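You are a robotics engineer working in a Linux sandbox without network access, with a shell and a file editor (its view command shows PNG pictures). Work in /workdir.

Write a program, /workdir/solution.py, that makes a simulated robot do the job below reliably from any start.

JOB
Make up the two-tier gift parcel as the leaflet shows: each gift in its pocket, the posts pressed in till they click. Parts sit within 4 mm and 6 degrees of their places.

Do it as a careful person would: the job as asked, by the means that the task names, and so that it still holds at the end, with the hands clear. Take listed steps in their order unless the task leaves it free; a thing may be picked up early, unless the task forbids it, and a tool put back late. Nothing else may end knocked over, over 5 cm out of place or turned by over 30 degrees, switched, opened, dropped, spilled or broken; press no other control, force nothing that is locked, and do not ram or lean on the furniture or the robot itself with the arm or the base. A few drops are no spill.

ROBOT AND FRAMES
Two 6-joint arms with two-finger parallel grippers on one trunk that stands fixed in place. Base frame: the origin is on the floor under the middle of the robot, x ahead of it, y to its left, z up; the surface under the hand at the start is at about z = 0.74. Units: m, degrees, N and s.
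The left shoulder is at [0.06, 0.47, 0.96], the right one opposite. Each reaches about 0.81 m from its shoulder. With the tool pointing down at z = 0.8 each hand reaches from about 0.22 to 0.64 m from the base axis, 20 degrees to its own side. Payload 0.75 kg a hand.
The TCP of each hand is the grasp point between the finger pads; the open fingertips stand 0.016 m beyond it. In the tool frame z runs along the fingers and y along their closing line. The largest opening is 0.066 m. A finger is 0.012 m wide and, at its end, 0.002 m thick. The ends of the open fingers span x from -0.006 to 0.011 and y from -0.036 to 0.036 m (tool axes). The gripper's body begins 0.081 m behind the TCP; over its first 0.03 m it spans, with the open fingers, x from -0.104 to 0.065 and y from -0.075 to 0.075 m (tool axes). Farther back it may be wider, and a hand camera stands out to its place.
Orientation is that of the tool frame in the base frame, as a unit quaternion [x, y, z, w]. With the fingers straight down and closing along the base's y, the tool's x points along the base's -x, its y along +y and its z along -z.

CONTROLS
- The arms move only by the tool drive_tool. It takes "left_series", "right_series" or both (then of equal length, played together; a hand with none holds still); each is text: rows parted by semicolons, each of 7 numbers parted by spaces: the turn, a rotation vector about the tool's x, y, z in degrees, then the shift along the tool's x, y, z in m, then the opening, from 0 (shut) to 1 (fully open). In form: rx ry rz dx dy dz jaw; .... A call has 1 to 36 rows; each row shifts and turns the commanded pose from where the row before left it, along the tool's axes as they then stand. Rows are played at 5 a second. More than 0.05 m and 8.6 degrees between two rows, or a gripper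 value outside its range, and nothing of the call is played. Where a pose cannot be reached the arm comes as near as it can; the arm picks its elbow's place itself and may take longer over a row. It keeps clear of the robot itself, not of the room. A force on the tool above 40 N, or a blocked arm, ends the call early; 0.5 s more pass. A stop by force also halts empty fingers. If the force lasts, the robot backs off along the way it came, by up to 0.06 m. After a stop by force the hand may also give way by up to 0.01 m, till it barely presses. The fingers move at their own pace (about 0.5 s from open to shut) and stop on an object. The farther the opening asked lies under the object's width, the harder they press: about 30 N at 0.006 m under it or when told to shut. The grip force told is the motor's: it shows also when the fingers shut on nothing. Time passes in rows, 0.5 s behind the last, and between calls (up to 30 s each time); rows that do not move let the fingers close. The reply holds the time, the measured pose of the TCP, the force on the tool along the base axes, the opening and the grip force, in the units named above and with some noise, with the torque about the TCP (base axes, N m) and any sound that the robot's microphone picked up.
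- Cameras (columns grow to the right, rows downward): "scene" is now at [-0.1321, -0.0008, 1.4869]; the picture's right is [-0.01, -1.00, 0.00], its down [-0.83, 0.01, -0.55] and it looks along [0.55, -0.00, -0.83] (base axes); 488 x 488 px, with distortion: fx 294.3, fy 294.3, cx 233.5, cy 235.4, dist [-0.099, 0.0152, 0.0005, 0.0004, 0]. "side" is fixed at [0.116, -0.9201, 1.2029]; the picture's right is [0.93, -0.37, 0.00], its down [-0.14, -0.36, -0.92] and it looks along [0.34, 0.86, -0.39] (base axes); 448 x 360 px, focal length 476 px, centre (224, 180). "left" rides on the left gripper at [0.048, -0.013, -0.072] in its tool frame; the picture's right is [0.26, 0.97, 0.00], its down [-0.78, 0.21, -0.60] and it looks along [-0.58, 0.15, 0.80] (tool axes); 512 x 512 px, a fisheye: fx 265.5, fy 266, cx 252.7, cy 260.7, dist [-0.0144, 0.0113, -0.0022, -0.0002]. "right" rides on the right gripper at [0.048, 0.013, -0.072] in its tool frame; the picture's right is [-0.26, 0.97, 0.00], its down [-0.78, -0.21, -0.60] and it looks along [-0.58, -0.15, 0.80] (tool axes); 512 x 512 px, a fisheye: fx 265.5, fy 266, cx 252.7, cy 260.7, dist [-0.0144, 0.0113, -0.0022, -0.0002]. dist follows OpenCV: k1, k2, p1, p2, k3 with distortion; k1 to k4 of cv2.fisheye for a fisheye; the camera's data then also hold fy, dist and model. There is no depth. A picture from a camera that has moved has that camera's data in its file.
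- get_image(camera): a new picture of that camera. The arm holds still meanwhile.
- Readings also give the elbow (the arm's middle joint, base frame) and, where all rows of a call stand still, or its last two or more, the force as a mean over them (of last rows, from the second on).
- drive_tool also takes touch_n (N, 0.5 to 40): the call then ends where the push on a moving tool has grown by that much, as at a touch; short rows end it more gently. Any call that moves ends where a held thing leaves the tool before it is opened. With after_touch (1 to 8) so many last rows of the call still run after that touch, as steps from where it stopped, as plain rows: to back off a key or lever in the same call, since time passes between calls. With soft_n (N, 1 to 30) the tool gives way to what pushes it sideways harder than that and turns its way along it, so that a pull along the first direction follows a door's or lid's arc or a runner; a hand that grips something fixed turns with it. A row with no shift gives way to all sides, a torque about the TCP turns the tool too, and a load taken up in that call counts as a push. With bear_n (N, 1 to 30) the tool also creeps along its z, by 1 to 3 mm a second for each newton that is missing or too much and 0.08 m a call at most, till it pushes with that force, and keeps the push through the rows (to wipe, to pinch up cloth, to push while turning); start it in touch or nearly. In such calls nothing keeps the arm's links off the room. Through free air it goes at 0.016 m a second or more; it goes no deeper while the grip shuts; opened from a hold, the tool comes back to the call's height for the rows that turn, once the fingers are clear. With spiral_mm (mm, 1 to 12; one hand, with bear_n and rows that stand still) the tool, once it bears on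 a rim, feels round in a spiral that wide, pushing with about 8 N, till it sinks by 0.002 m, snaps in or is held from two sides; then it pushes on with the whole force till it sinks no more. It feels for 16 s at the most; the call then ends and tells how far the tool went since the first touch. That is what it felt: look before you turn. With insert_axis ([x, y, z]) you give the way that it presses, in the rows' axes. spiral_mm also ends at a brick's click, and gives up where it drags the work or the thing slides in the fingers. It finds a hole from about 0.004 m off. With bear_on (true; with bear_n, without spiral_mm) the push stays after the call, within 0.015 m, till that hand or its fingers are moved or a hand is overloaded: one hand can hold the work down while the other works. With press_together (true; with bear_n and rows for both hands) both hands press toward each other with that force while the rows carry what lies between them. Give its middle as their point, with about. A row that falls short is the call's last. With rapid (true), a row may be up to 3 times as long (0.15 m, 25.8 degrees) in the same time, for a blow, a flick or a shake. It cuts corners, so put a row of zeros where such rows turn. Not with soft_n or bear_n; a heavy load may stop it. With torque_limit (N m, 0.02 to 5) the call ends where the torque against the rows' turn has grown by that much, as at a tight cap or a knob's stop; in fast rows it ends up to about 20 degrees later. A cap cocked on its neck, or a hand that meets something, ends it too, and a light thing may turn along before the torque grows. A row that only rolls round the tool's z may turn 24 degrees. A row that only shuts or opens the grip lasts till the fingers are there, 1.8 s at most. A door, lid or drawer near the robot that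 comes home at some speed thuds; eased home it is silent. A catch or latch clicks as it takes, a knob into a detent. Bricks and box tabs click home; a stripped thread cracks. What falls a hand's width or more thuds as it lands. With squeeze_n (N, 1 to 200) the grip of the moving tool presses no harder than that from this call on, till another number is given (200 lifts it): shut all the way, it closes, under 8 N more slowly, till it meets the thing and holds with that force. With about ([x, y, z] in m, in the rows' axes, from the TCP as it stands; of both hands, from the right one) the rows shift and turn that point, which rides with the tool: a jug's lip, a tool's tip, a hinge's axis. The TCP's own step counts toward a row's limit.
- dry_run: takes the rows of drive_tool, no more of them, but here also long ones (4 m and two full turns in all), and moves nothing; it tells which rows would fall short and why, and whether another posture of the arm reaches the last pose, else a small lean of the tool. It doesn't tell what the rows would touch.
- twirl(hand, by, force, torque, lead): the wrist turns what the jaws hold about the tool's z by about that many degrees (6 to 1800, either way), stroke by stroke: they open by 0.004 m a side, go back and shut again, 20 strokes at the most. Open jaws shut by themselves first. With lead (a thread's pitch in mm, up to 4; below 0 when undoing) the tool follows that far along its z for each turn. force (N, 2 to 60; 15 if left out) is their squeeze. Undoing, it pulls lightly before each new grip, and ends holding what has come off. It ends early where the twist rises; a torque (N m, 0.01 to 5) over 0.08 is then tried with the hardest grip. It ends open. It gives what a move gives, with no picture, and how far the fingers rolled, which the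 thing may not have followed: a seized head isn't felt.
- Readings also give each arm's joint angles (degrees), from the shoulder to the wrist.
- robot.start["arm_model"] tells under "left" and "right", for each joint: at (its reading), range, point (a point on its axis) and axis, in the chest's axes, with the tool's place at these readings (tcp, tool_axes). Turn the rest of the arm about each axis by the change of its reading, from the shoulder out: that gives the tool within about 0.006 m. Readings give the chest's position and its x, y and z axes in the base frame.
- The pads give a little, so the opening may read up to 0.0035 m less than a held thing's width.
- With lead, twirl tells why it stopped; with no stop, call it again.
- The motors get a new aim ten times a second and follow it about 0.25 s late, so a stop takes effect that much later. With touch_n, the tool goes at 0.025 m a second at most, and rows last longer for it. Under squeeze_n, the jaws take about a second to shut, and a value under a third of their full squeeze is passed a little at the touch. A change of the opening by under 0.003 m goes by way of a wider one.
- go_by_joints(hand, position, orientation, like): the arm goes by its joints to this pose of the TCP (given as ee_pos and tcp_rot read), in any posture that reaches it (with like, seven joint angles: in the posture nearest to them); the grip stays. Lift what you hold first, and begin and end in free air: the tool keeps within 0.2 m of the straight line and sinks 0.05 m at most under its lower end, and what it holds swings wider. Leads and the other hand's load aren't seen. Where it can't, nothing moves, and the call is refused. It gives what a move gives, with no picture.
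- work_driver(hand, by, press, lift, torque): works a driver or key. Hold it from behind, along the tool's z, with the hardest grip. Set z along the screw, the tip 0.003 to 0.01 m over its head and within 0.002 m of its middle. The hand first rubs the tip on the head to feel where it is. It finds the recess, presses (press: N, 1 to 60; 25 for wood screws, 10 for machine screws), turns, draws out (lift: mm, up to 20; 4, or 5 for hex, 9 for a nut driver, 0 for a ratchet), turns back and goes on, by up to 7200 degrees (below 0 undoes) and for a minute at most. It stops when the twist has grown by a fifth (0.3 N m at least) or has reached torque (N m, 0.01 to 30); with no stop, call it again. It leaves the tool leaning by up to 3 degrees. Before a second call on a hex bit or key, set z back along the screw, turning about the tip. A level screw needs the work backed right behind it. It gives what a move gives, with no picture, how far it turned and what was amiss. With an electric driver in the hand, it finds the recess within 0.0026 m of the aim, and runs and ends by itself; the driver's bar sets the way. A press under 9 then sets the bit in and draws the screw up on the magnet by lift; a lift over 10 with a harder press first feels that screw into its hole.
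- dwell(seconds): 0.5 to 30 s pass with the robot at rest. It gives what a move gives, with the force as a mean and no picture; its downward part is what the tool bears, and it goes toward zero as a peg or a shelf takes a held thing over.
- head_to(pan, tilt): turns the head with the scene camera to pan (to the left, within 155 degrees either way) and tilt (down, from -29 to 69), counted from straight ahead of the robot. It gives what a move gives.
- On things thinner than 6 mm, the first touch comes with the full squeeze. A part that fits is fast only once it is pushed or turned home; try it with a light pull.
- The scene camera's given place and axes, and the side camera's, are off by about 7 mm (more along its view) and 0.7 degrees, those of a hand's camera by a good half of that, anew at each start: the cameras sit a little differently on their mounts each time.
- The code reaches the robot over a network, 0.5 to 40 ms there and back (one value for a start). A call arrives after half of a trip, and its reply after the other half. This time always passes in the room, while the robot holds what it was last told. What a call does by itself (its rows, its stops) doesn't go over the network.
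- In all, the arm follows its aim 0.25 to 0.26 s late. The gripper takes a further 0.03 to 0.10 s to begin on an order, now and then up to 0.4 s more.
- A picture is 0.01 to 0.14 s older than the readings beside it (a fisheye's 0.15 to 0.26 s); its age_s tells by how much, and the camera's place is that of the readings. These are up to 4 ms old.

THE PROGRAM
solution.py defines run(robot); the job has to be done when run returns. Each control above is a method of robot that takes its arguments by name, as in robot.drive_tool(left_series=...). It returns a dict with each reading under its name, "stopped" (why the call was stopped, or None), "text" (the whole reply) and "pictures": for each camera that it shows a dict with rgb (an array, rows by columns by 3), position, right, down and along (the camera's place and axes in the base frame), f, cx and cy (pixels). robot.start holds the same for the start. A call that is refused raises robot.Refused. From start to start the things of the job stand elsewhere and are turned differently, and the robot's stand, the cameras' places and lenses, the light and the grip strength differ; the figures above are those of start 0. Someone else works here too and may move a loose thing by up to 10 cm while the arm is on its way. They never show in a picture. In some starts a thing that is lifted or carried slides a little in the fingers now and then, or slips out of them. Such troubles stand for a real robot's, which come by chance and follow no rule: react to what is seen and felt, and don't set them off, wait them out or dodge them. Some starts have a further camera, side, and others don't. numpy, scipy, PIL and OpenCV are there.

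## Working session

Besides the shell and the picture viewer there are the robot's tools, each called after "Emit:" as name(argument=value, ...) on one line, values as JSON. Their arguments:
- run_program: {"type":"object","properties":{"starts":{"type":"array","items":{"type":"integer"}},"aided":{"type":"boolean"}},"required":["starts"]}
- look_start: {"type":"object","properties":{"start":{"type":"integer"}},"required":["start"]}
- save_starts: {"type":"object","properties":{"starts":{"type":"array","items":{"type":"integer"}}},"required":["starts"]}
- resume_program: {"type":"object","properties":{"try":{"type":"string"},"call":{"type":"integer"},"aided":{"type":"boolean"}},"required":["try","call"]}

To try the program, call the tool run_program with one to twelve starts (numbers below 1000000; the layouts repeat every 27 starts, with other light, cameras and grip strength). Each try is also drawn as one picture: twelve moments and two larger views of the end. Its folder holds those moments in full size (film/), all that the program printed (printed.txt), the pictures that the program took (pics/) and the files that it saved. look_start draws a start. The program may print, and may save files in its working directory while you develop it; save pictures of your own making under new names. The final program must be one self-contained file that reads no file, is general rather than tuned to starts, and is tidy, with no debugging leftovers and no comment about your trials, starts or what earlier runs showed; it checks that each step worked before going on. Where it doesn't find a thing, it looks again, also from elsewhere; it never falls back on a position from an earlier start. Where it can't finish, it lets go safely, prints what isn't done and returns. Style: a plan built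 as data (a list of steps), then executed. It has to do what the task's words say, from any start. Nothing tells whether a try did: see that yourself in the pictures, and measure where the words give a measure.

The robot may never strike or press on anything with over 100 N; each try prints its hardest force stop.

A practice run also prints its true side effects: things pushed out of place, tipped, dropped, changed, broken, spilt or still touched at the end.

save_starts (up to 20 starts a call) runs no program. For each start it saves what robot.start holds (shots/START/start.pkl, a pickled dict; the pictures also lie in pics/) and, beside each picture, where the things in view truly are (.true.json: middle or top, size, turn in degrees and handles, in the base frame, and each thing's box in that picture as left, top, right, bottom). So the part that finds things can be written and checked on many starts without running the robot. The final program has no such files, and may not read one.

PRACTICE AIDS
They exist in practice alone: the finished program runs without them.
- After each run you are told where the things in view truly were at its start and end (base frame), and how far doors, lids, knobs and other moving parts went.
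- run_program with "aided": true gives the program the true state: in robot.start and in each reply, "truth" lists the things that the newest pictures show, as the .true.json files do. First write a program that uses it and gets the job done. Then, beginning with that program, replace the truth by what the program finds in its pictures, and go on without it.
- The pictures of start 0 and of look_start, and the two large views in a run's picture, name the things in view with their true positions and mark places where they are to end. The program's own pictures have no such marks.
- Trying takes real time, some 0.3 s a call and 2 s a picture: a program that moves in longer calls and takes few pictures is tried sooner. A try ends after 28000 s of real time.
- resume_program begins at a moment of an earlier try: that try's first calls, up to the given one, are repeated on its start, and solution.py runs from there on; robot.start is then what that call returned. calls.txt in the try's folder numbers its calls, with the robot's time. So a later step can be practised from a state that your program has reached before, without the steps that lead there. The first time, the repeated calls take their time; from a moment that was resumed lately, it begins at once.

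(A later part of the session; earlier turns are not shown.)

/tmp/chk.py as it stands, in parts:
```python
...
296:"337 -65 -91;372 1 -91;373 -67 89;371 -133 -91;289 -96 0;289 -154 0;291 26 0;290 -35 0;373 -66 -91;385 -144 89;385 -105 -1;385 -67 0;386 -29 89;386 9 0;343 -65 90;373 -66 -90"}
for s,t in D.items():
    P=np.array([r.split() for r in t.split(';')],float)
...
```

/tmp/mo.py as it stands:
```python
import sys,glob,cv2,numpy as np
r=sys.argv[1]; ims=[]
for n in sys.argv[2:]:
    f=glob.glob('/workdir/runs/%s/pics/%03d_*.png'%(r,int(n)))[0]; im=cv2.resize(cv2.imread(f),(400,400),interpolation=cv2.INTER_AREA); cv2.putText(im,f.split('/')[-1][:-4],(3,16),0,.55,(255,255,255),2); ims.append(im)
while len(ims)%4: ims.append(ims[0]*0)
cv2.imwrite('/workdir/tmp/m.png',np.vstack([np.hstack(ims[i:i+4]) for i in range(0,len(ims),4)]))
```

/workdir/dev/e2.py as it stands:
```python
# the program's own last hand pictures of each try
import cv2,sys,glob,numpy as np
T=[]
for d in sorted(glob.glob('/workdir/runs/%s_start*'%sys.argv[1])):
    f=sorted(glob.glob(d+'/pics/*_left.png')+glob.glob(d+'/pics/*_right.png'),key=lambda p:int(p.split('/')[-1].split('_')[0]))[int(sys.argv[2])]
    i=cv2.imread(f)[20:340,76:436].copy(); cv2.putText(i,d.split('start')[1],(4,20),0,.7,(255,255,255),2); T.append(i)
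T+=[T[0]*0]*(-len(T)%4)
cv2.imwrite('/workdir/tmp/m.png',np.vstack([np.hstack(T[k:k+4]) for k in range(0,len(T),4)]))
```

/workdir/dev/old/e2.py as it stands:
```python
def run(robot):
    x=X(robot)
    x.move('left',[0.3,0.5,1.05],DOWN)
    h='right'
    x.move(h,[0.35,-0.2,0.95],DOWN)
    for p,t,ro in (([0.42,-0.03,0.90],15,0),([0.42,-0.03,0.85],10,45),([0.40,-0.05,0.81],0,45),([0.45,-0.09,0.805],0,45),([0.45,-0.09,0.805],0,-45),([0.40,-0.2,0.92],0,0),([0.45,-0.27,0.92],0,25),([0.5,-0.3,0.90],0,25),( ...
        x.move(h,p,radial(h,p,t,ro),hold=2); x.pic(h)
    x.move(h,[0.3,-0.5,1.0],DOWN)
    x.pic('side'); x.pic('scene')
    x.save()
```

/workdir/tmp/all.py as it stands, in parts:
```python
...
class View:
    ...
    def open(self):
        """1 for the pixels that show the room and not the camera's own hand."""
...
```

Emit:
run_program(starts=[300,302,303,309,311,312,314,316,317,319,320,321])

```text
start 300: the program ran to its end; ended at 1517 s after 919 calls; force stops 0; side effects: none; picture: runs/055_start300/film.png
truly, at the start (base frame, m): large rattan tray middle [0.479, 0.063, 0.756], turned 83.0 degrees; tea carton middle [0.585, 0.467, 0.786], turned 31.0 degrees; coffee carton middle [0.631, 0.381, 0.786], turned -102.0 degrees; date carton middle [0.603, 0.303, 0.786], turned 40.0 degrees; small jam jar middle [0.477, 0.378, 0.776], turned 121.0 degrees; small honey jar middle [0.509, 0.253, 0.776], turned 170.0 degrees; small jam jar middle [0.414, 0.56, 0.768], turned 89.0 degrees; small honey jar middle [0.626, 0.182, 0.768], turned -6.0 degrees; small rattan tray middle [0.367, -0.306, 0.764], turned 103.0 degrees; sweet carton middle [0.33, 0.581, 0.767], turned -168.0 degrees; sweet carton middle [0.299, 0.503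, 0.767], turned 80.0 degrees; sweet carton middle [0.702, 0.485, 0.767], turned -143.0 degrees; sweet carton middle [0.33, 0.057, 0.767], turned 94.0 degrees; sweet carton middle [0.631, 0.053, 0.767], turned -54.0 degrees; greeting sign middle [0.502, -0.343, 0.771], turned -90.0 degrees; rattan arch middle [0.597, -0.248, 0.8], turned -90.0 degrees
truly, at the end (base frame, m): large rattan tray middle [0.383, 0.042, 0.756], turned 90.0 degrees; tea carton middle [0.347, -0.024, 0.784], turned -90.0 degrees; coffee carton middle [0.349, 0.042, 0.784], turned -91.0 degrees; date carton middle [0.348, 0.109, 0.784], turned -90.0 degrees; small jam jar middle [0.43, -0.049, 0.774], turned -61.0 degrees; small honey jar middle [0.431, 0.012, 0.774], turned 137.0 degrees; small jam jar middle [0.433, 0.071, 0.774], turned 21.0 degrees; small honey jar middle [0.431, 0.131, 0.774], turned -114.0 degrees; small rattan tray middle [0.348, 0.043, 0.86], turned 90.0 degrees; sweet carton middle [0.336, -0.033, 0.877], turned -178.0 degrees; sweet carton middle [0.336, 0.005, 0.877], turned 1.0 degrees; sweet carton middle [0.336, 0.043, 0.877], turned 90.0 degrees; sweet carton middle [0.336, 0.081, 0.877], turned 92.0 degrees; sweet carton middle [0.336, 0.119, 0.877], turned -90.0 degrees; greeting sign middle [0.377, 0.044, 0.873], turned -90.0 degrees; rattan arch middle [0.348, 0.042, 0.902], turned -90.0 degrees
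Could not check the arch: the arch does not sit in its place.
The parcel is made up.

start 302: the program ran to its end; ended at 1265 s after 763 calls; force stops 0; side effects: none; picture: runs/055_start302/film.png
truly, at the start (base frame, m): large rattan tray middle [0.52, 0.016, 0.756], turned -95.0 degrees; tea carton middle [0.412, 0.274, 0.786], turned -178.0 degrees; coffee carton middle [0.345, 0.493, 0.778], turned -10.0 degrees; date carton middle [0.578, 0.208, 0.786], turned -135.0 degrees; small jam jar middle [0.446, 0.338, 0.776], turned 41.0 degrees; small honey jar middle [0.353, -0.001, 0.768], turned 1.0 degrees; small jam jar middle [0.664, 0.274, 0.772], turned -85.0 degrees; small honey jar middle [0.53, 0.321, 0.776], turned -23.0 degrees; small rattan tray middle [0.358, -0.385, 0.764], turned 94.0 degrees; sweet carton middle [0.36, 0.16, 0.767], turned -94.0 degrees; sweet carton middle [0.755, 0.412, 0.767], turned -154.0 degrees; sweet carton middle [0.411, 0.513, 0.767], turned -88.0 degrees; sweet carton middle [0.509, 0.214, 0.775], turned 34.0 degrees; sweet carton middle [0.472, 0.497, 0.767], turned 120.0 degrees; greeting sign middle [0.512, -0.394, 0.771], turned -93.0 degrees; rattan arch middle [0.611, -0.304, 0.8], turned -93.0 degrees
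truly, at the end (base frame, m): large rattan tray middle [0.385, -0.006, 0.756], turned -91.0 degrees; tea carton middle [0.42, 0.06, 0.784], turned 89.0 degrees; coffee carton middle [0.42, -0.007, 0.784], turned -90.0 degrees; date carton middle [0.419, -0.072, 0.784], turned 89.0 degrees; small jam jar middle [0.337, -0.037, 0.774], turned -87.0 degrees; small honey jar middle [0.337, 0.023, 0.774], turned -3.0 degrees; small jam jar middle [0.337, 0.084, 0.774], turned -120.0 degrees; small honey jar middle [0.336, -0.097, 0.774], turned -56.0 degrees; small rattan tray middle [0.42, -0.007, 0.86], turned -90.0 degrees; sweet carton middle [0.433, 0.068, 0.877], turned 180.0 degrees; sweet carton middle [0.433, 0.03, 0.877], turned 90.0 degrees; sweet carton middle [0.433, -0.008, 0.877], turned 0.0 degrees; sweet carton middle [0.432, -0.046, 0.877], turned -1.0 degrees; sweet carton middle [0.433, -0.084, 0.877], turned 180.0 degrees; greeting sign middle [0.389, -0.007, 0.873], turned -90.0 degrees; rattan arch middle [0.422, -0.008, 0.902], turned -90.0 degrees
The parcel is made up.

start 303: the program ran to its end; ended at 1744 s after 1110 calls; force stops 0; side effects: none; picture: runs/055_start303/film.png
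truly, at the start (base frame, m): large rattan tray middle [0.479, -0.071, 0.756], turned 4.0 degrees; tea carton middle [0.45, 0.427, 0.778], turned 111.0 degrees; coffee carton middle [0.361, 0.382, 0.786], turned -80.0 degrees; date carton middle [0.508, 0.081, 0.778], turned -170.0 degrees; small jam jar middle [0.28, 0.337, 0.776], turned -76.0 degrees; small honey jar middle [0.527, 0.478, 0.768], turned 89.0 degrees; small jam jar middle [0.431, 0.348, 0.776], turned 134.0 degrees; small honey jar middle [0.605, 0.452, 0.768], turned -76.0 degrees; small rattan tray middle [0.359, -0.337, 0.764], turned -76.0 degrees; sweet carton middle [0.273, 0.085, 0.767], turned -158.0 degrees; sweet carton middle [0.371, 0.107, 0.767], turned -106.0 degrees; sweet carton middle [0.651, 0.22, 0.767], turned -114.0 degrees; sweet carton middle [0.517, 0.332, 0.775], turned -120.0 degrees; sweet carton middle [0.571, 0.07, 0.767], turned -169.0 degrees; greeting sign middle [0.472, -0.445, 0.771], turned -89.0 degrees; rattan arch middle [0.565, -0.348, 0.8], turned -89.0 degrees
truly, at the end (base frame, m): large rattan tray middle [0.337, -0.019, 0.756], turned -90.0 degrees; tea carton middle [0.372, 0.048, 0.784], turned 91.0 degrees; coffee carton middle [0.373, -0.02, 0.784], turned -90.0 degrees; date carton middle [0.372, -0.086, 0.784], turned -90.0 degrees; small jam jar middle [0.289, 0.072, 0.774], turned -97.0 degrees; small honey jar middle [0.289, -0.11, 0.774], turned 37.0 degrees; small jam jar middle [0.289, -0.049, 0.774], turned 103.0 degrees; small honey jar middle [0.29, 0.013, 0.774], turned -124.0 degrees; small rattan tray middle [0.372, -0.019, 0.86], turned -90.0 degrees; sweet carton middle [0.384, 0.057, 0.877], turned -179.0 degrees; sweet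 carton middle [0.385, 0.018, 0.877], turned -179.0 degrees; sweet carton middle [0.385, -0.02, 0.877], turned -180.0 degrees; sweet carton middle [0.385, -0.058, 0.877], turned -179.0 degrees; sweet carton middle [0.386, -0.097, 0.877], turned -180.0 degrees; greeting sign middle [0.341, -0.019, 0.873], turned -90.0 degrees; rattan arch middle [0.373, -0.02, 0.902], turned -89.0 degrees
The parcel is made up.

start 309: the program ran to its end; ended at 1301 s after 770 calls; force stops 0; side effects: none; picture: runs/055_start309/film.png
truly, at the start (base frame, m): large rattan tray middle [0.549, 0.094, 0.756], turned 170.0 degrees; tea carton middle [0.471, 0.262, 0.786], turned -162.0 degrees; coffee carton middle [0.564, 0.338, 0.786], turned 158.0 degrees; date carton middle [0.685, 0.254, 0.786], turned -177.0 degrees; small jam jar middle [0.398, 0.425, 0.776], turned -163.0 degrees; small honey jar middle [0.668, 0.553, 0.768], turned -57.0 degrees; small jam jar middle [0.349, 0.103, 0.768], turned -176.0 degrees; small honey jar middle [0.591, 0.427, 0.776], turned 33.0 degrees; small rattan tray middle [0.435, -0.227, 0.764], turned -111.0 degrees; sweet carton middle [0.451, 0.538, 0.767], turned -113.0 degrees; sweet carton middle [0.559, 0.568, 0.767], turned 164.0 degrees; sweet carton middle [0.725, 0.417, 0.767], turned -131.0 degrees; sweet carton middle [0.358, 0.026, 0.767], turned -12.0 degrees; sweet carton middle [0.392, 0.532, 0.767], turned -56.0 degrees; greeting sign middle [0.557, -0.345, 0.771], turned -90.0 degrees; rattan arch middle [0.652, -0.25, 0.8], turned -90.0 degrees
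truly, at the end (base frame, m): large rattan tray middle [0.475, 0.031, 0.756], turned 179.0 degrees; tea carton middle [0.541, -0.006, 0.784], turned 179.0 degrees; coffee carton middle [0.474, -0.004, 0.784], turned 180.0 degrees; date carton middle [0.409, -0.004, 0.784], turned 179.0 degrees; small jam jar middle [0.447, 0.079, 0.774], turned 145.0 degrees; small honey jar middle [0.387, 0.079, 0.774], turned -121.0 degrees; small jam jar middle [0.566, 0.076, 0.774], turned 161.0 degrees; small honey jar middle [0.507, 0.078, 0.774], turned -2.0 degrees; small rattan tray middle [0.474, -0.004, 0.86], turned 179.0 degrees; sweet carton middle [0.398, -0.016, 0.877], turned -90.0 degrees; sweet carton middle [0.437, -0.017, 0.877], turned 179.0 degrees; sweet carton middle [0.475, -0.016, 0.877], turned -91.0 degrees; sweet carton middle [0.512, -0.018, 0.877], turned 179.0 degrees; sweet carton middle [0.551, -0.018, 0.877], turned -91.0 degrees; greeting sign middle [0.475, 0.024, 0.873], turned 179.0 degrees; rattan arch middle [0.474, -0.004, 0.902], turned 0.0 degrees
The parcel is made up.

start 311: the program ran to its end; ended at 1329 s after 824 calls; force stops 0; side effects: none; picture: runs/055_start311/film.png
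truly, at the start (base frame, m): large rattan tray middle [0.482, 0.005, 0.756], turned -90.0 degrees; tea carton middle [0.704, 0.272, 0.778], turned -89.0 degrees; coffee carton middle [0.347, 0.425, 0.786], turned -15.0 degrees; date carton middle [0.318, 0.144, 0.782], turned 93.0 degrees; small jam jar middle [0.686, 0.417, 0.768], turned -179.0 degrees; small honey jar middle [0.34, -0.011, 0.768], turned 121.0 degrees; small jam jar middle [0.458, 0.501, 0.768], turned 62.0 degrees; small honey jar middle [0.563, 0.497, 0.768], turned -113.0 degrees; small rattan tray middle [0.377, -0.305, 0.764], turned -89.0 degrees; sweet carton middle [0.439, 0.316, 0.775], turned -18.0 degrees; sweet carton middle [0.631, 0.136, 0.767], turned -113.0 degrees; sweet carton middle [0.646, 0.5, 0.767], turned -131.0 degrees; sweet carton middle [0.362, 0.351, 0.775], turned 43.0 degrees; sweet carton middle [0.297, 0.371, 0.767], turned 94.0 degrees; greeting sign middle [0.499, -0.396, 0.771], turned -89.0 degrees; rattan arch middle [0.592, -0.299, 0.8], turned -89.0 degrees
truly, at the end (base frame, m): large rattan tray middle [0.385, -0.008, 0.756], turned -90.0 degrees; tea carton middle [0.421, 0.057, 0.784], turned 90.0 degrees; coffee carton middle [0.42, -0.007, 0.784], turned -91.0 degrees; date carton middle [0.421, -0.075, 0.784], turned 90.0 degrees; small jam jar middle [0.339, 0.082, 0.774], turned 144.0 degrees; small honey jar middle [0.337, -0.097, 0.774], turned 143.0 degrees; small jam jar middle [0.337, -0.038, 0.774], turned 1.0 degrees; small honey jar middle [0.339, 0.022, 0.774], turned -158.0 degrees; small rattan tray middle [0.421, -0.007, 0.86], turned -90.0 degrees; sweet carton middle [0.434, -0.084, 0.877], turned 90.0 degrees; sweet carton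 middle [0.434, -0.045, 0.877], turned 180.0 degrees; sweet carton middle [0.434, -0.008, 0.877], turned 90.0 degrees; sweet carton middle [0.434, 0.031, 0.877], turned 0.0 degrees; sweet carton middle [0.433, 0.068, 0.877], turned 0.0 degrees; greeting sign middle [0.39, -0.006, 0.873], turned -90.0 degrees; rattan arch middle [0.421, -0.008, 0.902], turned -90.0 degrees
The parcel is made up.

start 312: the program ran to its end; ended at 1490 s after 891 calls; force stops 0; side effects: none; picture: runs/055_start312/film.png
truly, at the start (base frame, m): large rattan tray middle [0.486, -0.106, 0.756], turned -88.0 degrees; tea carton middle [0.5, 0.289, 0.786], turned -148.0 degrees; coffee carton middle [0.611, 0.175, 0.786], turned 86.0 degrees; date carton middle [0.335, -0.061, 0.778], turned 146.0 degrees; small jam jar middle [0.485, 0.372, 0.768], turned 92.0 degrees; small honey jar middle [0.63, 0.281, 0.776], turned 108.0 degrees; small jam jar middle [0.595, 0.098, 0.776], turned -23.0 degrees; small honey jar middle [0.34, 0.217, 0.776], turned -96.0 degrees; small rattan tray middle [0.383, -0.404, 0.764], turned -90.0 degrees; sweet carton middle [0.356, 0.1, 0.775], turned -56.0 degrees; sweet carton middle [0.682, 0.166, 0.767], turned 99.0 degrees; sweet carton middle [0.393, 0.286, 0.775], turned 167.0 degrees; sweet carton middle [0.392, 0.377, 0.767], turned -145.0 degrees; sweet carton middle [0.694, 0.402, 0.767], turned 177.0 degrees; greeting sign middle [0.504, -0.498, 0.771], turned -90.0 degrees; rattan arch middle [0.598, -0.403, 0.8], turned -90.0 degrees
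truly, at the end (base frame, m): large rattan tray middle [0.389, -0.082, 0.756], turned -90.0 degrees; tea carton middle [0.424, -0.017, 0.784], turned 90.0 degrees; coffee carton middle [0.424, -0.083, 0.784], turned 90.0 degrees; date carton middle [0.424, -0.149, 0.784], turned -90.0 degrees; small jam jar middle [0.342, 0.007, 0.774], turned 60.0 degrees; small honey jar middle [0.341, -0.173, 0.774], turned 5.0 degrees; small jam jar middle [0.341, -0.113, 0.774], turned -28.0 degrees; small honey jar middle [0.341, -0.052, 0.774], turned -91.0 degrees; small rattan tray middle [0.425, -0.083, 0.86], turned -90.0 degrees; sweet carton middle [0.437, -0.159, 0.877], turned 180.0 degrees; sweet carton middle [0.438, -0.045, 0.877], turned 1.0 degrees; sweet carton middle [0.437, -0.084, 0.877], turned -90.0 degrees; sweet carton middle [0.437, -0.121, 0.877], turned -91.0 degrees; sweet carton middle [0.438, -0.007, 0.877], turned 91.0 degrees; greeting sign middle [0.393, -0.082, 0.873], turned 90.0 degrees; rattan arch middle [0.425, -0.083, 0.902], turned -90.0 degrees
Could not put the jars in the front row: the jam jar has moved.
The parcel is made up.

start 314: the program ran to its end; ended at 1268 s after 753 calls; force stops 0; side effects: none; picture: runs/055_start314/film.png
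truly, at the start (base frame, m): large rattan tray middle [0.47, 0.006, 0.756], turned 26.0 degrees; tea carton middle [0.625, 0.407, 0.786], turned -22.0 degrees; coffee carton middle [0.59, 0.201, 0.786], turned -151.0 degrees; date carton middle [0.448, 0.382, 0.786], turned -170.0 degrees; small jam jar middle [0.399, 0.312, 0.776], turned 144.0 degrees; small honey jar middle [0.779, 0.389, 0.768], turned 170.0 degrees; small jam jar middle [0.312, 0.472, 0.768], turned -51.0 degrees; small honey jar middle [0.304, 0.213, 0.772], turned -15.0 degrees; small rattan tray middle [0.387, -0.3, 0.764], turned -90.0 degrees; sweet carton middle [0.377, 0.497, 0.767], turned 102.0 degrees; sweet carton middle [0.458, 0.182, 0.775], turned -91.0 degrees; sweet carton middle [0.548, 0.433, 0.775], turned 121.0 degrees; sweet carton middle [0.486, 0.263, 0.775], turned -58.0 degrees; sweet carton middle [0.533, 0.263, 0.775], turned 93.0 degrees; greeting sign middle [0.507, -0.395, 0.771], turned -90.0 degrees; rattan arch middle [0.602, -0.3, 0.8], turned -90.0 degrees
truly, at the end (base frame, m): large rattan tray middle [0.387, 0.002, 0.756], turned -90.0 degrees; tea carton middle [0.422, 0.067, 0.784], turned -90.0 degrees; coffee carton middle [0.422, 0.002, 0.784], turned 91.0 degrees; date carton middle [0.423, -0.065, 0.784], turned -90.0 degrees; small jam jar middle [0.34, -0.029, 0.774], turned 117.0 degrees; small honey jar middle [0.34, 0.031, 0.774], turned 151.0 degrees; small jam jar middle [0.338, 0.093, 0.774], turned -12.0 degrees; small honey jar middle [0.34, -0.09, 0.774], turned 86.0 degrees; small rattan tray middle [0.423, 0.002, 0.86], turned -90.0 degrees; sweet carton middle [0.436, -0.074, 0.877], turned -180.0 degrees; sweet carton middle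 [0.435, 0.039, 0.877], turned -180.0 degrees; sweet carton middle [0.435, 0.002, 0.877], turned 0.0 degrees; sweet carton middle [0.436, -0.036, 0.877], turned 180.0 degrees; sweet carton middle [0.436, 0.078, 0.877], turned 0.0 degrees; greeting sign middle [0.392, 0.003, 0.873], turned -90.0 degrees; rattan arch middle [0.423, 0.003, 0.902], turned -90.0 degrees
The parcel is made up.

start 316: the program ran to its end; ended at 1330 s after 779 calls; force stops 0; side effects: none; picture: runs/055_start316/film.png
truly, at the start (base frame, m): large rattan tray middle [0.494, 0.0, 0.756], turned -94.0 degrees; tea carton middle [0.613, 0.461, 0.782], turned 78.0 degrees; coffee carton middle [0.335, 0.128, 0.778], turned -139.0 degrees; date carton middle [0.475, 0.525, 0.778], turned 41.0 degrees; small jam jar middle [0.493, 0.326, 0.776], turned 8.0 degrees; small honey jar middle [0.56, 0.296, 0.776], turned 71.0 degrees; small jam jar middle [0.339, 0.493, 0.768], turned 32.0 degrees; small honey jar middle [0.768, 0.389, 0.768], turned 9.0 degrees; small rattan tray middle [0.387, -0.3, 0.764], turned -90.0 degrees; sweet carton middle [0.434, 0.285, 0.775], turned -22.0 degrees; sweet carton middle [0.332, 0.065, 0.767], turned 180.0 degrees; sweet carton middle [0.625, 0.29, 0.775], turned 82.0 degrees; sweet carton middle [0.34, -0.099, 0.767], turned -81.0 degrees; sweet carton middle [0.647, 0.09, 0.767], turned -48.0 degrees; greeting sign middle [0.507, -0.395, 0.771], turned -90.0 degrees; rattan arch middle [0.602, -0.3, 0.8], turned -90.0 degrees
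truly, at the end (base frame, m): large rattan tray middle [0.386, -0.006, 0.756], turned -90.0 degrees; tea carton middle [0.422, 0.06, 0.784], turned -90.0 degrees; coffee carton middle [0.422, -0.007, 0.784], turned -90.0 degrees; date carton middle [0.421, -0.074, 0.784], turned 90.0 degrees; small jam jar middle [0.339, 0.085, 0.774], turned -33.0 degrees; small honey jar middle [0.338, -0.098, 0.774], turned 53.0 degrees; small jam jar middle [0.338, -0.036, 0.774], turned -9.0 degrees; small honey jar middle [0.34, 0.024, 0.774], turned -17.0 degrees; small rattan tray middle [0.421, -0.006, 0.86], turned -90.0 degrees; sweet carton middle [0.434, -0.082, 0.877], turned 1.0 degrees; sweet carton middle [0.434, 0.032, 0.877], turned -90.0 degrees; sweet carton middle [0.433, -0.006, 0.877], turned 1.0 degrees; sweet carton middle [0.432, -0.043, 0.877], turned -1.0 degrees; sweet carton middle [0.432, 0.071, 0.877], turned -90.0 degrees; greeting sign middle [0.39, -0.006, 0.873], turned -90.0 degrees; rattan arch middle [0.421, -0.006, 0.902], turned -89.0 degrees
The parcel is made up.

start 317: the program ran to its end; ended at 1275 s after 768 calls; force stops 0; side effects: none; picture: runs/055_start317/film.png
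truly, at the start (base frame, m): large rattan tray middle [0.436, -0.098, 0.756], turned -94.0 degrees; tea carton middle [0.589, 0.024, 0.778], turned -2.0 degrees; coffee carton middle [0.749, 0.244, 0.778], turned 31.0 degrees; date carton middle [0.545, 0.274, 0.786], turned 145.0 degrees; small jam jar middle [0.363, 0.288, 0.776], turned -71.0 degrees; small honey jar middle [0.304, 0.384, 0.768], turned -96.0 degrees; small jam jar middle [0.295, 0.005, 0.768], turned 171.0 degrees; small honey jar middle [0.441, 0.307, 0.776], turned -155.0 degrees; small rattan tray middle [0.333, -0.498, 0.764], turned 100.0 degrees; sweet carton middle [0.498, 0.403, 0.767], turned 137.0 degrees; sweet carton middle [0.546, 0.101, 0.775], turned 2.0 degrees; sweet carton middle [0.279, 0.244, 0.775], turned -6.0 degrees; sweet carton middle [0.283, 0.169, 0.775], turned -1.0 degrees; sweet carton middle [0.36, 0.222, 0.775], turned -117.0 degrees; greeting sign middle [0.457, -0.495, 0.771], turned -90.0 degrees; rattan arch middle [0.552, -0.4, 0.8], turned -90.0 degrees
truly, at the end (base frame, m): large rattan tray middle [0.332, -0.079, 0.756], turned -90.0 degrees; tea carton middle [0.367, -0.012, 0.784], turned -90.0 degrees; coffee carton middle [0.367, -0.079, 0.784], turned 91.0 degrees; date carton middle [0.369, -0.145, 0.784], turned 91.0 degrees; small jam jar middle [0.283, 0.012, 0.774], turned -153.0 degrees; small honey jar middle [0.283, -0.049, 0.774], turned 138.0 degrees; small jam jar middle [0.285, -0.109, 0.774], turned -167.0 degrees; small honey jar middle [0.286, -0.171, 0.774], turned -143.0 degrees; small rattan tray middle [0.368, -0.078, 0.86], turned -89.0 degrees; sweet carton middle [0.38, -0.154, 0.877], turned -89.0 degrees; sweet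 carton middle [0.38, -0.041, 0.877], turned -89.0 degrees; sweet carton middle [0.381, -0.079, 0.877], turned 91.0 degrees; sweet carton middle [0.381, -0.117, 0.877], turned 91.0 degrees; sweet carton middle [0.38, -0.003, 0.877], turned -179.0 degrees; greeting sign middle [0.337, -0.078, 0.873], turned 91.0 degrees; rattan arch middle [0.368, -0.078, 0.902], turned -89.0 degrees
The parcel is made up.

start 319: the program ran to its end; ended at 1467 s after 867 calls; force stops 0; side effects: none; picture: runs/055_start319/film.png
truly, at the start (base frame, m): large rattan tray middle [0.432, 0.055, 0.756], turned -90.0 degrees; tea carton middle [0.448, 0.547, 0.757], turned -168.0 degrees; coffee carton middle [0.403, 0.246, 0.786], turned -137.0 degrees; date carton middle [0.488, 0.332, 0.786], turned -159.0 degrees; small jam jar middle [0.293, 0.128, 0.768], turned 162.0 degrees; small honey jar middle [0.497, 0.572, 0.768], turned -127.0 degrees; small jam jar middle [0.31, 0.298, 0.776], turned 57.0 degrees; small honey jar middle [0.547, 0.402, 0.776], turned 52.0 degrees; small rattan tray middle [0.337, -0.25, 0.764], turned -90.0 degrees; sweet carton middle [0.573, 0.135, 0.767], turned -90.0 degrees; sweet carton middle [0.631, 0.398, 0.767], turned -132.0 degrees; sweet carton middle [0.667, 0.519, 0.767], turned -46.0 degrees; sweet carton middle [0.303, 0.483, 0.775], turned -65.0 degrees; sweet carton middle [0.344, 0.574, 0.767], turned -51.0 degrees; greeting sign middle [0.457, -0.345, 0.771], turned -90.0 degrees; rattan arch middle [0.552, -0.25, 0.8], turned -90.0 degrees
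truly, at the end (base frame, m): large rattan tray middle [0.338, 0.034, 0.756], turned -90.0 degrees; tea carton middle [0.374, 0.101, 0.784], turned 90.0 degrees; coffee carton middle [0.373, 0.035, 0.784], turned 90.0 degrees; date carton middle [0.373, -0.031, 0.784], turned 90.0 degrees; small jam jar middle [0.291, 0.004, 0.774], turned -171.0 degrees; small honey jar middle [0.289, 0.066, 0.774], turned 151.0 degrees; small jam jar middle [0.29, 0.125, 0.774], turned 44.0 degrees; small honey jar middle [0.291, -0.057, 0.774], turned 13.0 degrees; small rattan tray middle [0.374, 0.035, 0.86], turned -90.0 degrees; sweet carton middle [0.387, 0.112, 0.877], turned 180.0 degrees; sweet carton middle [0.386, -0.003, 0.877], turned 179.0 degrees; sweet carton middle [0.386, 0.034, 0.877], turned 180.0 degrees; sweet carton middle [0.386, 0.074, 0.877], turned -179.0 degrees; sweet carton middle [0.387, -0.041, 0.877], turned 91.0 degrees; greeting sign middle [0.344, 0.036, 0.873], turned -90.0 degrees; rattan arch middle [0.375, 0.036, 0.902], turned -90.0 degrees
Could not set the large tray within reach: stopped in row 8 (left hand): the held thing left the tool; the commanded pose is now the measured one.
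The parcel is made up.

start 320: the program ran to its end; ended at 1442 s after 852 calls; force stops 0; side effects: none; picture: runs/055_start320/film.png
truly, at the start (base frame, m): large rattan tray middle [0.514, -0.004, 0.756], turned 1.0 degrees; tea carton middle [0.441, 0.364, 0.786], turned 168.0 degrees; coffee carton middle [0.319, 0.063, 0.757], turned 1.0 degrees; date carton middle [0.375, 0.278, 0.786], turned -31.0 degrees; small jam jar middle [0.307, 0.348, 0.773], turned -16.0 degrees; small honey jar middle [0.554, 0.176, 0.776], turned 129.0 degrees; small jam jar middle [0.756, 0.321, 0.768], turned -20.0 degrees; small honey jar middle [0.564, 0.372, 0.776], turned 92.0 degrees; small rattan tray middle [0.387, -0.35, 0.764], turned -90.0 degrees; sweet carton middle [0.441, 0.478, 0.767], turned -51.0 degrees; sweet carton middle [0.768, 0.386, 0.767], turned -40.0 degrees; sweet carton middle [0.401, 0.186, 0.775], turned 70.0 degrees; sweet carton middle [0.351, 0.473, 0.767], turned -177.0 degrees; sweet carton middle [0.636, 0.164, 0.775], turned -96.0 degrees; greeting sign middle [0.507, -0.445, 0.771], turned -90.0 degrees; rattan arch middle [0.602, -0.35, 0.8], turned -90.0 degrees
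truly, at the end (base frame, m): large rattan tray middle [0.388, -0.026, 0.756], turned -91.0 degrees; tea carton middle [0.423, 0.04, 0.784], turned 90.0 degrees; coffee carton middle [0.423, -0.027, 0.784], turned 89.0 degrees; date carton middle [0.423, -0.093, 0.784], turned 89.0 degrees; small jam jar middle [0.339, -0.056, 0.774], turned 127.0 degrees; small honey jar middle [0.34, -0.116, 0.774], turned 101.0 degrees; small jam jar middle [0.341, 0.066, 0.774], turned -52.0 degrees; small honey jar middle [0.341, 0.004, 0.774], turned 65.0 degrees; small rattan tray middle [0.423, -0.027, 0.86], turned -90.0 degrees; sweet carton middle [0.433, -0.104, 0.877], turned 90.0 degrees; sweet carton middle [0.435, 0.01, 0.877], turned -89.0 degrees; sweet carton middle [0.435, -0.028, 0.877], turned 90.0 degrees; sweet carton middle [0.434, -0.066, 0.877], turned -90.0 degrees; sweet carton middle [0.436, 0.048, 0.877], turned 179.0 degrees; greeting sign middle [0.393, -0.027, 0.873], turned -91.0 degrees; rattan arch middle [0.422, -0.027, 0.902], turned -90.0 degrees
The parcel is made up.

start 321: the program ran to its end; ended at 1384 s after 808 calls; force stops 0; side effects: none; picture: runs/055_start321/film.png
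truly, at the start (base frame, m): large rattan tray middle [0.482, -0.095, 0.756], turned -90.0 degrees; tea carton middle [0.698, 0.307, 0.778], turned -5.0 degrees; coffee carton middle [0.618, 0.015, 0.778], turned 60.0 degrees; date carton middle [0.369, 0.172, 0.786], turned -62.0 degrees; small jam jar middle [0.482, 0.399, 0.768], turned -94.0 degrees; small honey jar middle [0.417, 0.288, 0.776], turned 30.0 degrees; small jam jar middle [0.299, 0.109, 0.772], turned -84.0 degrees; small honey jar middle [0.698, 0.247, 0.768], turned -169.0 degrees; small rattan tray middle [0.395, -0.382, 0.764], turned -96.0 degrees; sweet carton middle [0.322, -0.02, 0.767], turned 131.0 degrees; sweet carton middle [0.443, 0.176, 0.775], turned 8.0 degrees; sweet carton middle [0.678, 0.172, 0.767], turned -100.0 degrees; sweet carton middle [0.529, 0.243, 0.775], turned 89.0 degrees; sweet carton middle [0.505, 0.33, 0.775], turned 81.0 degrees; greeting sign middle [0.507, -0.495, 0.771], turned -90.0 degrees; rattan arch middle [0.602, -0.4, 0.8], turned -90.0 degrees
truly, at the end (base frame, m): large rattan tray middle [0.381, -0.078, 0.756], turned -90.0 degrees; tea carton middle [0.417, -0.012, 0.784], turned -89.0 degrees; coffee carton middle [0.417, -0.078, 0.784], turned -89.0 degrees; date carton middle [0.417, -0.144, 0.784], turned -89.0 degrees; small jam jar middle [0.334, 0.01, 0.774], turned -100.0 degrees; small honey jar middle [0.333, -0.05, 0.774], turned 47.0 degrees; small jam jar middle [0.333, -0.107, 0.774], turned 111.0 degrees; small honey jar middle [0.335, -0.17, 0.774], turned -171.0 degrees; small rattan tray middle [0.417, -0.078, 0.86], turned -90.0 degrees; sweet carton middle [0.429, -0.003, 0.877], turned -179.0 degrees; sweet carton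 middle [0.429, -0.041, 0.877], turned 0.0 degrees; sweet carton middle [0.43, -0.079, 0.877], turned -179.0 degrees; sweet carton middle [0.43, -0.117, 0.877], turned 91.0 degrees; sweet carton middle [0.429, -0.155, 0.877], turned 0.0 degrees; greeting sign middle [0.387, -0.078, 0.873], turned 90.0 degrees; rattan arch middle [0.417, -0.079, 0.902], turned -89.0 degrees
The parcel is made up.
```

```bash
cd /workdir/dev; python3 - <<'E'
import re
s=open('/tmp/chk.py').read()
D='''D={300:"383 42 90;347 -24 -90;349 42 -91;348 109 -90;430 -49 0;431 12 0;433 71 0;431 131 0;348 43 90;336 -33 -178;336 5 1;336 43 90;336 81 92;336 119 -90;377 44 -90;348 42 -90",
302:"385 -6 -91;420 60 89;420 -7 -90;419 -72 89;337 -37 0;337 23 0;337 84 0;336 -97 0;420 -7 -90;433 68 180;433 30 90;433 -8 0;432 -46 -1;433 -84 180;389 -7 -90;422 -8 -90",
303:"337 -19 -90;372 48 91;373 -20 -90;372 -86 -90;289 72 0;289 -110 0;289 -49 0;290 13 0;372 -19 -90;384 57 -179;385 18 -179;385 -20 -180;385 -58 -179;386 -97 -180;341 -19 -90;373 -20 -89",
309:"475 31 179;541 -6 179;474 -4 180;409 -4 179;447 79 0;387 79 0;566 76 0;507 78 0;474 -4 179;398 -16 -90;437 -17 179;475 -16 -91;512 -18 179;551 -18 -91;475 24 179;474 -4 0",
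311:"385 -8 -90;421 57 90;420 -7 -91;421 -75 90;339 82 0;337 -97 0;337 -38 0;339 22 0;421 -7 -90;434 -84 90;434 -45 180;434 -8 90;434 31 0;433 68 0;390 -6 -90;421 -8 -90",
312:"389 -82 -90;424 -17 90;424 -83 90;424 -149 -90;342 7 0;341 -173 0;341 -113 0;341 -52 0;425 -83 -90;437 -159 180;438 -45 1;437 -84 -90;437 -121 -91;438 -7 91;393 -82 90;425 -83 -90",
314:"387 2 -90;422 67 -90;422 2 91;423 -65 -90;340 -29 0;340 31 0;338 93 0;340 -90 0;423 2 -90;436 -74 -180;435 39 -180;435 2 0;436 -36 180;436 78 0;392 3 -90;423 3 -90",
316:"386 -6 -90;422 60 -90;422 -7 -90;421 -74 90;339 85 0;338 -98 0;338 -36 0;340 24 0;421 -6 -90;434 -82 1;434 32 -90;433 -6 1;432 -43 -1;432 71 -90;390 -6 -90;421 -6 -89",
317:"332 -79 -90;367 -12 -90;367 -79 91;369 -145 91;283 12 0;283 -49 0;285 -109 0;286 -171 0;368 -78 -89;380 -154 -89;380 -41 -89;381 -79 91;381 -117 91;380 -3 -179;337 -78 91;368 -78 -89",
319:"338 34 -90;374 101 90;373 35 90;373 -31 90;291 4 0;289 66 0;290 125 0;291 -57 0;374 35 -90;387 112 180;386 -3 179;386 34 180;386 74 -179;387 -41 91;344 36 -90;375 36 -90",
320:"388 -26 -91;423 40 90;423 -27 89;423 -93 89;339 -56 0;340 -116 0;341 66 0;341 4 0;423 -27 -90;433 -104 90;435 10 -89;435 -28 90;434 -66 -90;436 48 179;393 -27 -91;422 -27 -90",
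321:"381 -78 -90;417 -12 -89;417 -78 -89;417 -144 -89;334 10 0;333 -50 0;333 -107 0;335 -170 0;417 -78 -90;429 -3 -179;429 -41 0;430 -79 -179;430 -117 91;429 -155 0;387 -78 90;417 -79 -89"}
'''
exec(s[:s.index('D={')]+D+s[s.index('for s,t in'):])
E
python3 e2.py 055 -1; cp ../tmp/m.png ../tmp/m1.png; grep -n go_by ../runs/055_start319/calls.txt | head; sed -n 100,135p ../runs/055_start319/calls.txt | tr '\n' ';'; ls ../runs/055_start319/pics | grep png | sed -n 30,60p | tr '\n' ' '
```

```text
300 worst 2.2 mm, 2 deg
302 worst 2.2 mm, 1 deg
303 worst 2.8 mm, 1 deg
309 worst 2.1 mm, 1 deg
311 worst 2.0 mm, 1 deg
312 worst 2.2 mm, 1 deg
314 worst 2.2 mm, 1 deg
316 worst 2.0 mm, 1 deg
317 worst 2.8 mm, 1 deg
319 worst 2.2 mm, 1 deg
320 worst 2.2 mm, 1 deg
321 worst 2.8 mm, 1 deg
1:1 0.8 s go_by_joints
3:3 4.0 s go_by_joints
103:103 251.8 s go_by_joints
100 246.8 s drive_tool;101 247.9 s drive_tool;102 251.1 s drive_tool;103 251.8 s go_by_joints;104 254.6 s drive_tool;105 258.5 s drive_tool;106 258.5 s get_image;107 262.1 s drive_tool;108 262.1 s get_image;109 265.4 s drive_tool;110 265.4 s get_image;111 270.1 s drive_tool;112 270.1 s get_image;113 273.2 s drive_tool;114 273.2 s get_image;115 277.2 s drive_tool;116 277.2 s get_image;117 280.9 s drive_tool;118 280.9 s get_image;119 285.0 s drive_tool;120 285.0 s get_image;121 290.2 s drive_tool;122 294.1 s drive_tool;123 294.2 s get_image;124 297.8 s drive_tool;125 297.8 s get_image;126 301.4 s drive_tool;127 301.4 s get_image;128 304.9 s drive_tool;129 304.9 s get_image;130 320.9 s drive_tool;131 326.2 s drive_tool;132 326.3 s get_image;133 327.3 s drive_tool;134 329.4 s drive_tool;135 330.5 s drive_tool;076_left.png 078_left.png 082_right.png 084_right.png 087_right.png 089_right.png 093_left.png 101_left.png 113_left.png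 116_left.png 130_left.png 133_left.png 135_left.png 137_left.png 139_left.png 142_left.png 144_left.png 146_left.png 150_right.png 152_right.png 154_right.png 156_right.png 160_left.png 168_left.png 179_left.png 181_left.png 189_left.png 210_left.png 212_left.png 221_left.png 226_right.png 
```

View /workdir/tmp/m1.png

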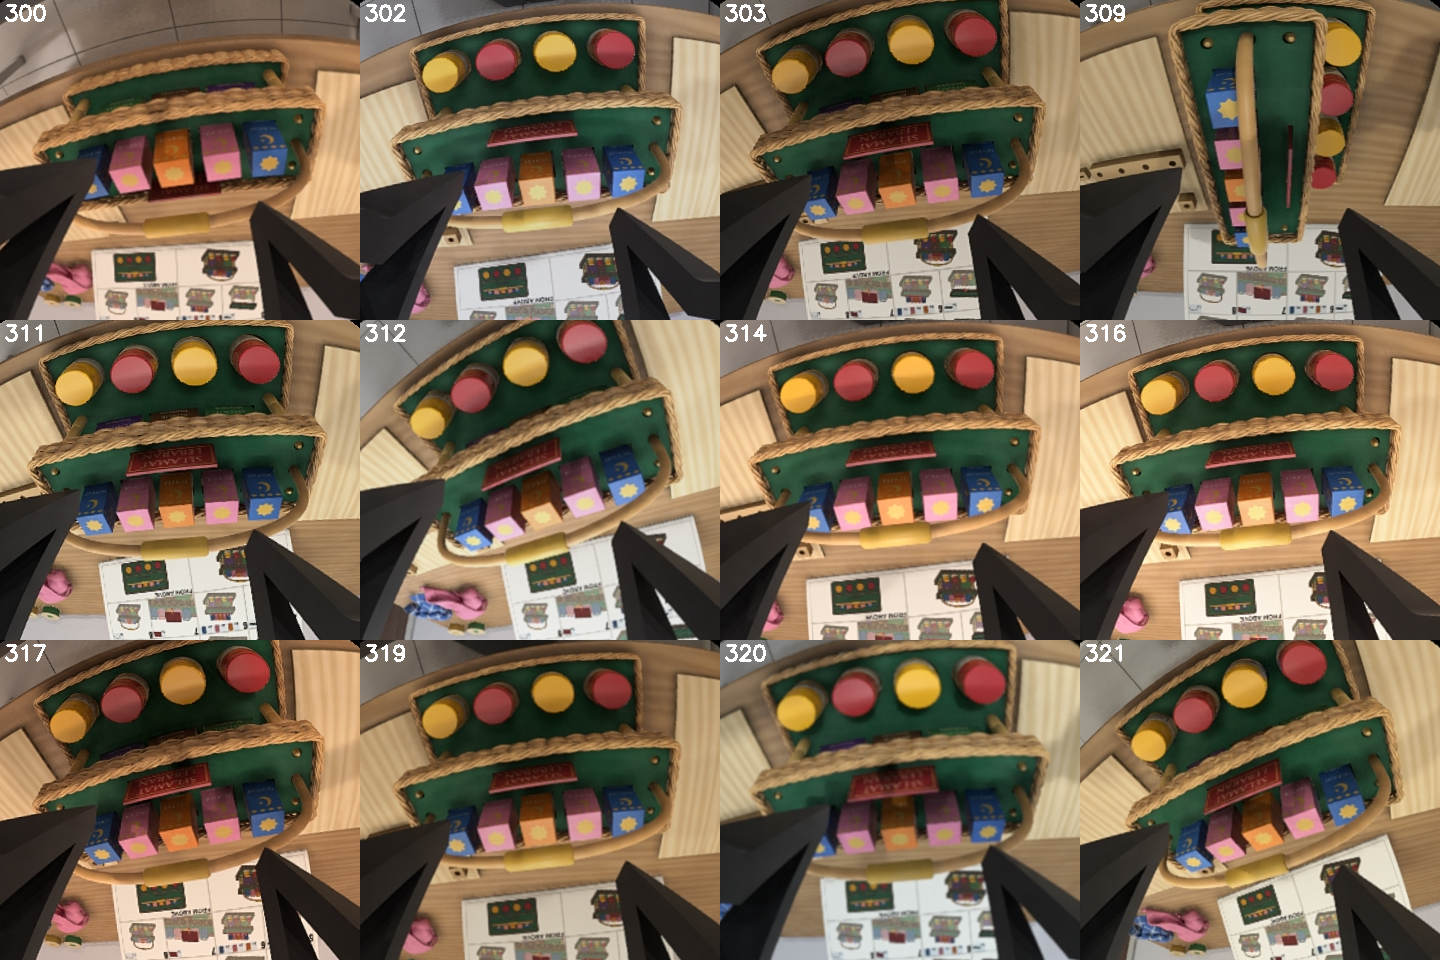

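```bash
cd /workdir; python3 /tmp/mo.py 055_start319 93 101 113 116 130 133 160 168; sed -n 88,103p runs/055_start319/calls.txt | tr '\n' ';'; cmp solution.py runs/055_start319/solution.py && echo same
```

```text
88 222.0 s drive_tool;89 223.2 s drive_tool;90 225.7 s drive_tool;91 225.7 s get_image;92 234.6 s drive_tool;93 234.6 s get_image;94 236.2 s drive_tool;95 238.1 s drive_tool;96 239.2 s drive_tool;97 240.3 s drive_tool;98 242.6 s drive_tool;99 243.5 s drive_tool;100 246.8 s drive_tool;101 247.9 s drive_tool;102 251.1 s drive_tool;103 251.8 s go_by_joints;same
```

View /workdir/tmp/m.png

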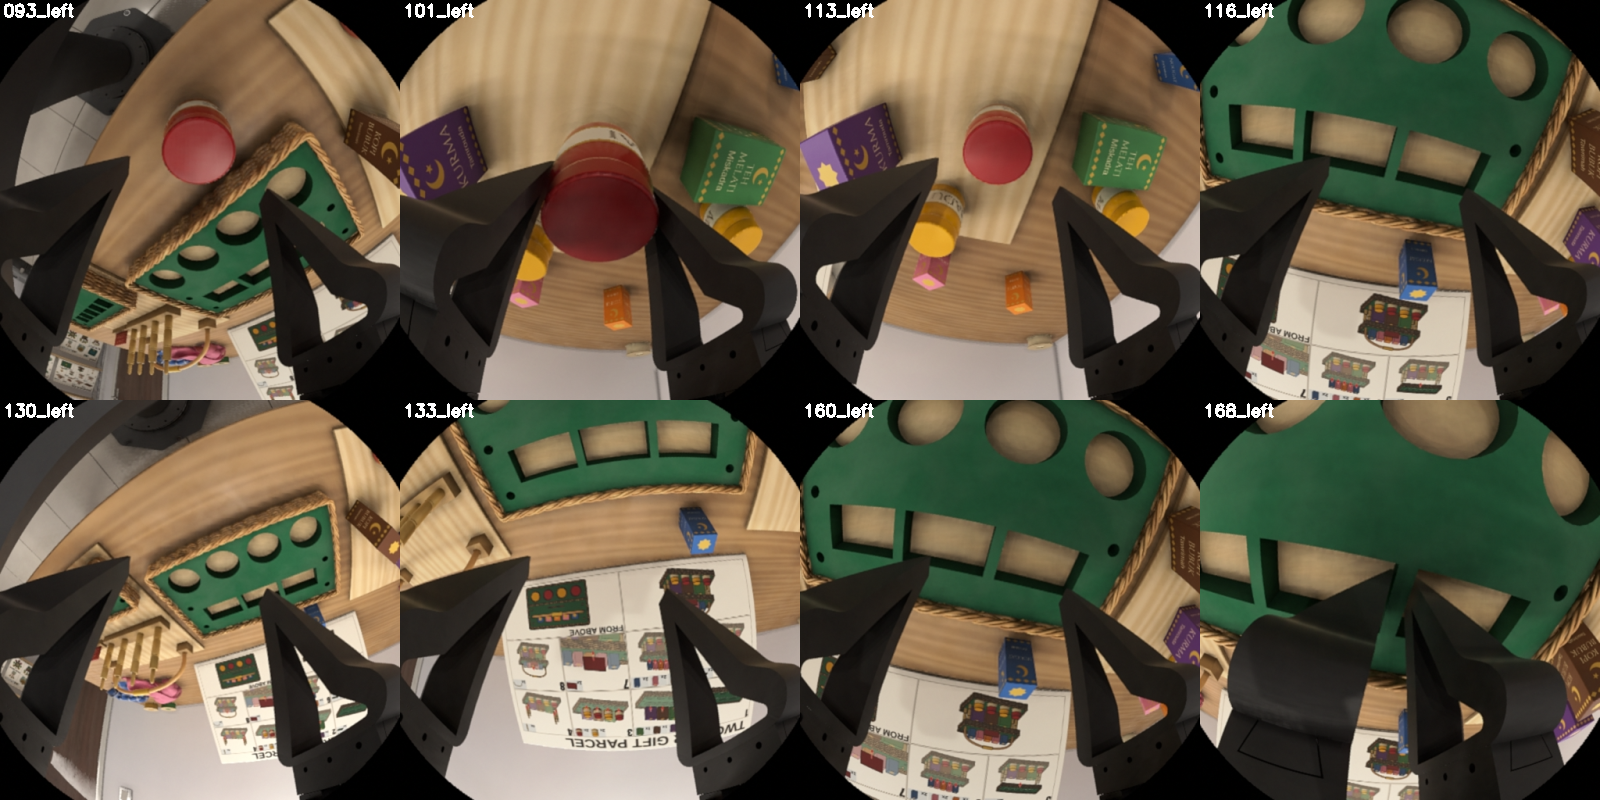

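```bash
cd /workdir; for r in 054_start274 054_start279 055_start300; do echo $r; ls runs/$r/pics | grep png | sort -n | tail -14 | tr '\n' ' '; echo; done; python3 -m py_compile solution.py && cmp solution.py dev/final_054.py && echo "final build in place"; cat runs/05[45]_start*/printed.txt | sort | uniq -c | sort -rn; grep -l 'has moved' runs/05[45]_start*/printed.txt | wc -l
```

```text
054_start274
969_right.png 971_right.png 974_left.png 976_left.png 979_right.png 986_right.png 989_left.png 991_left.png 992_right.png 1012_right.png 1015_right.png 1017_right.png 1020_left.png 1022_left.png 
054_start279
994_right.png 996_right.png 999_left.png 1001_left.png 1004_right.png 1011_right.png 1014_left.png 1016_left.png 1017_right.png 1040_right.png 1044_right.png 1046_right.png 1049_left.png 1051_left.png 
055_start300
920_right.png 922_right.png 925_left.png 927_left.png 929_left.png 936_left.png 939_right.png 941_right.png 942_left.png 965_left.png 968_right.png 970_right.png 973_left.png 975_left.png 
final build in place
     24 The parcel is made up.
      2 Could not set the small tray on the posts: the small tray has moved.
      2 Could not put the sweets in the small tray: the orange sweet carton has moved.
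      2 Could not put the sweets in the small tray: the blue sweet carton has moved.
      2 Could not check the arch: the arch does not sit in its place.
      1 Could not set the large tray within reach: the pink sweet carton has moved.
      1 Could not set the large tray within reach: the large tray has moved.
      1 Could not set the large tray within reach: stopped in row 8 (left hand): the held thing left the tool; the commanded pose is now the measured one.
      1 Could not set the arch in its holes: the arch does not sit in its place.
      1 Could not put the jars in the front row: the jam jar has moved.
      1 Could not put the jars in the front row: the honey jar is not seen well in the hand.
      1 Could not put the jars in the front row: the honey jar has moved.
      1 Could not put the cartons in the back row: the coffee carton has moved.
10
```

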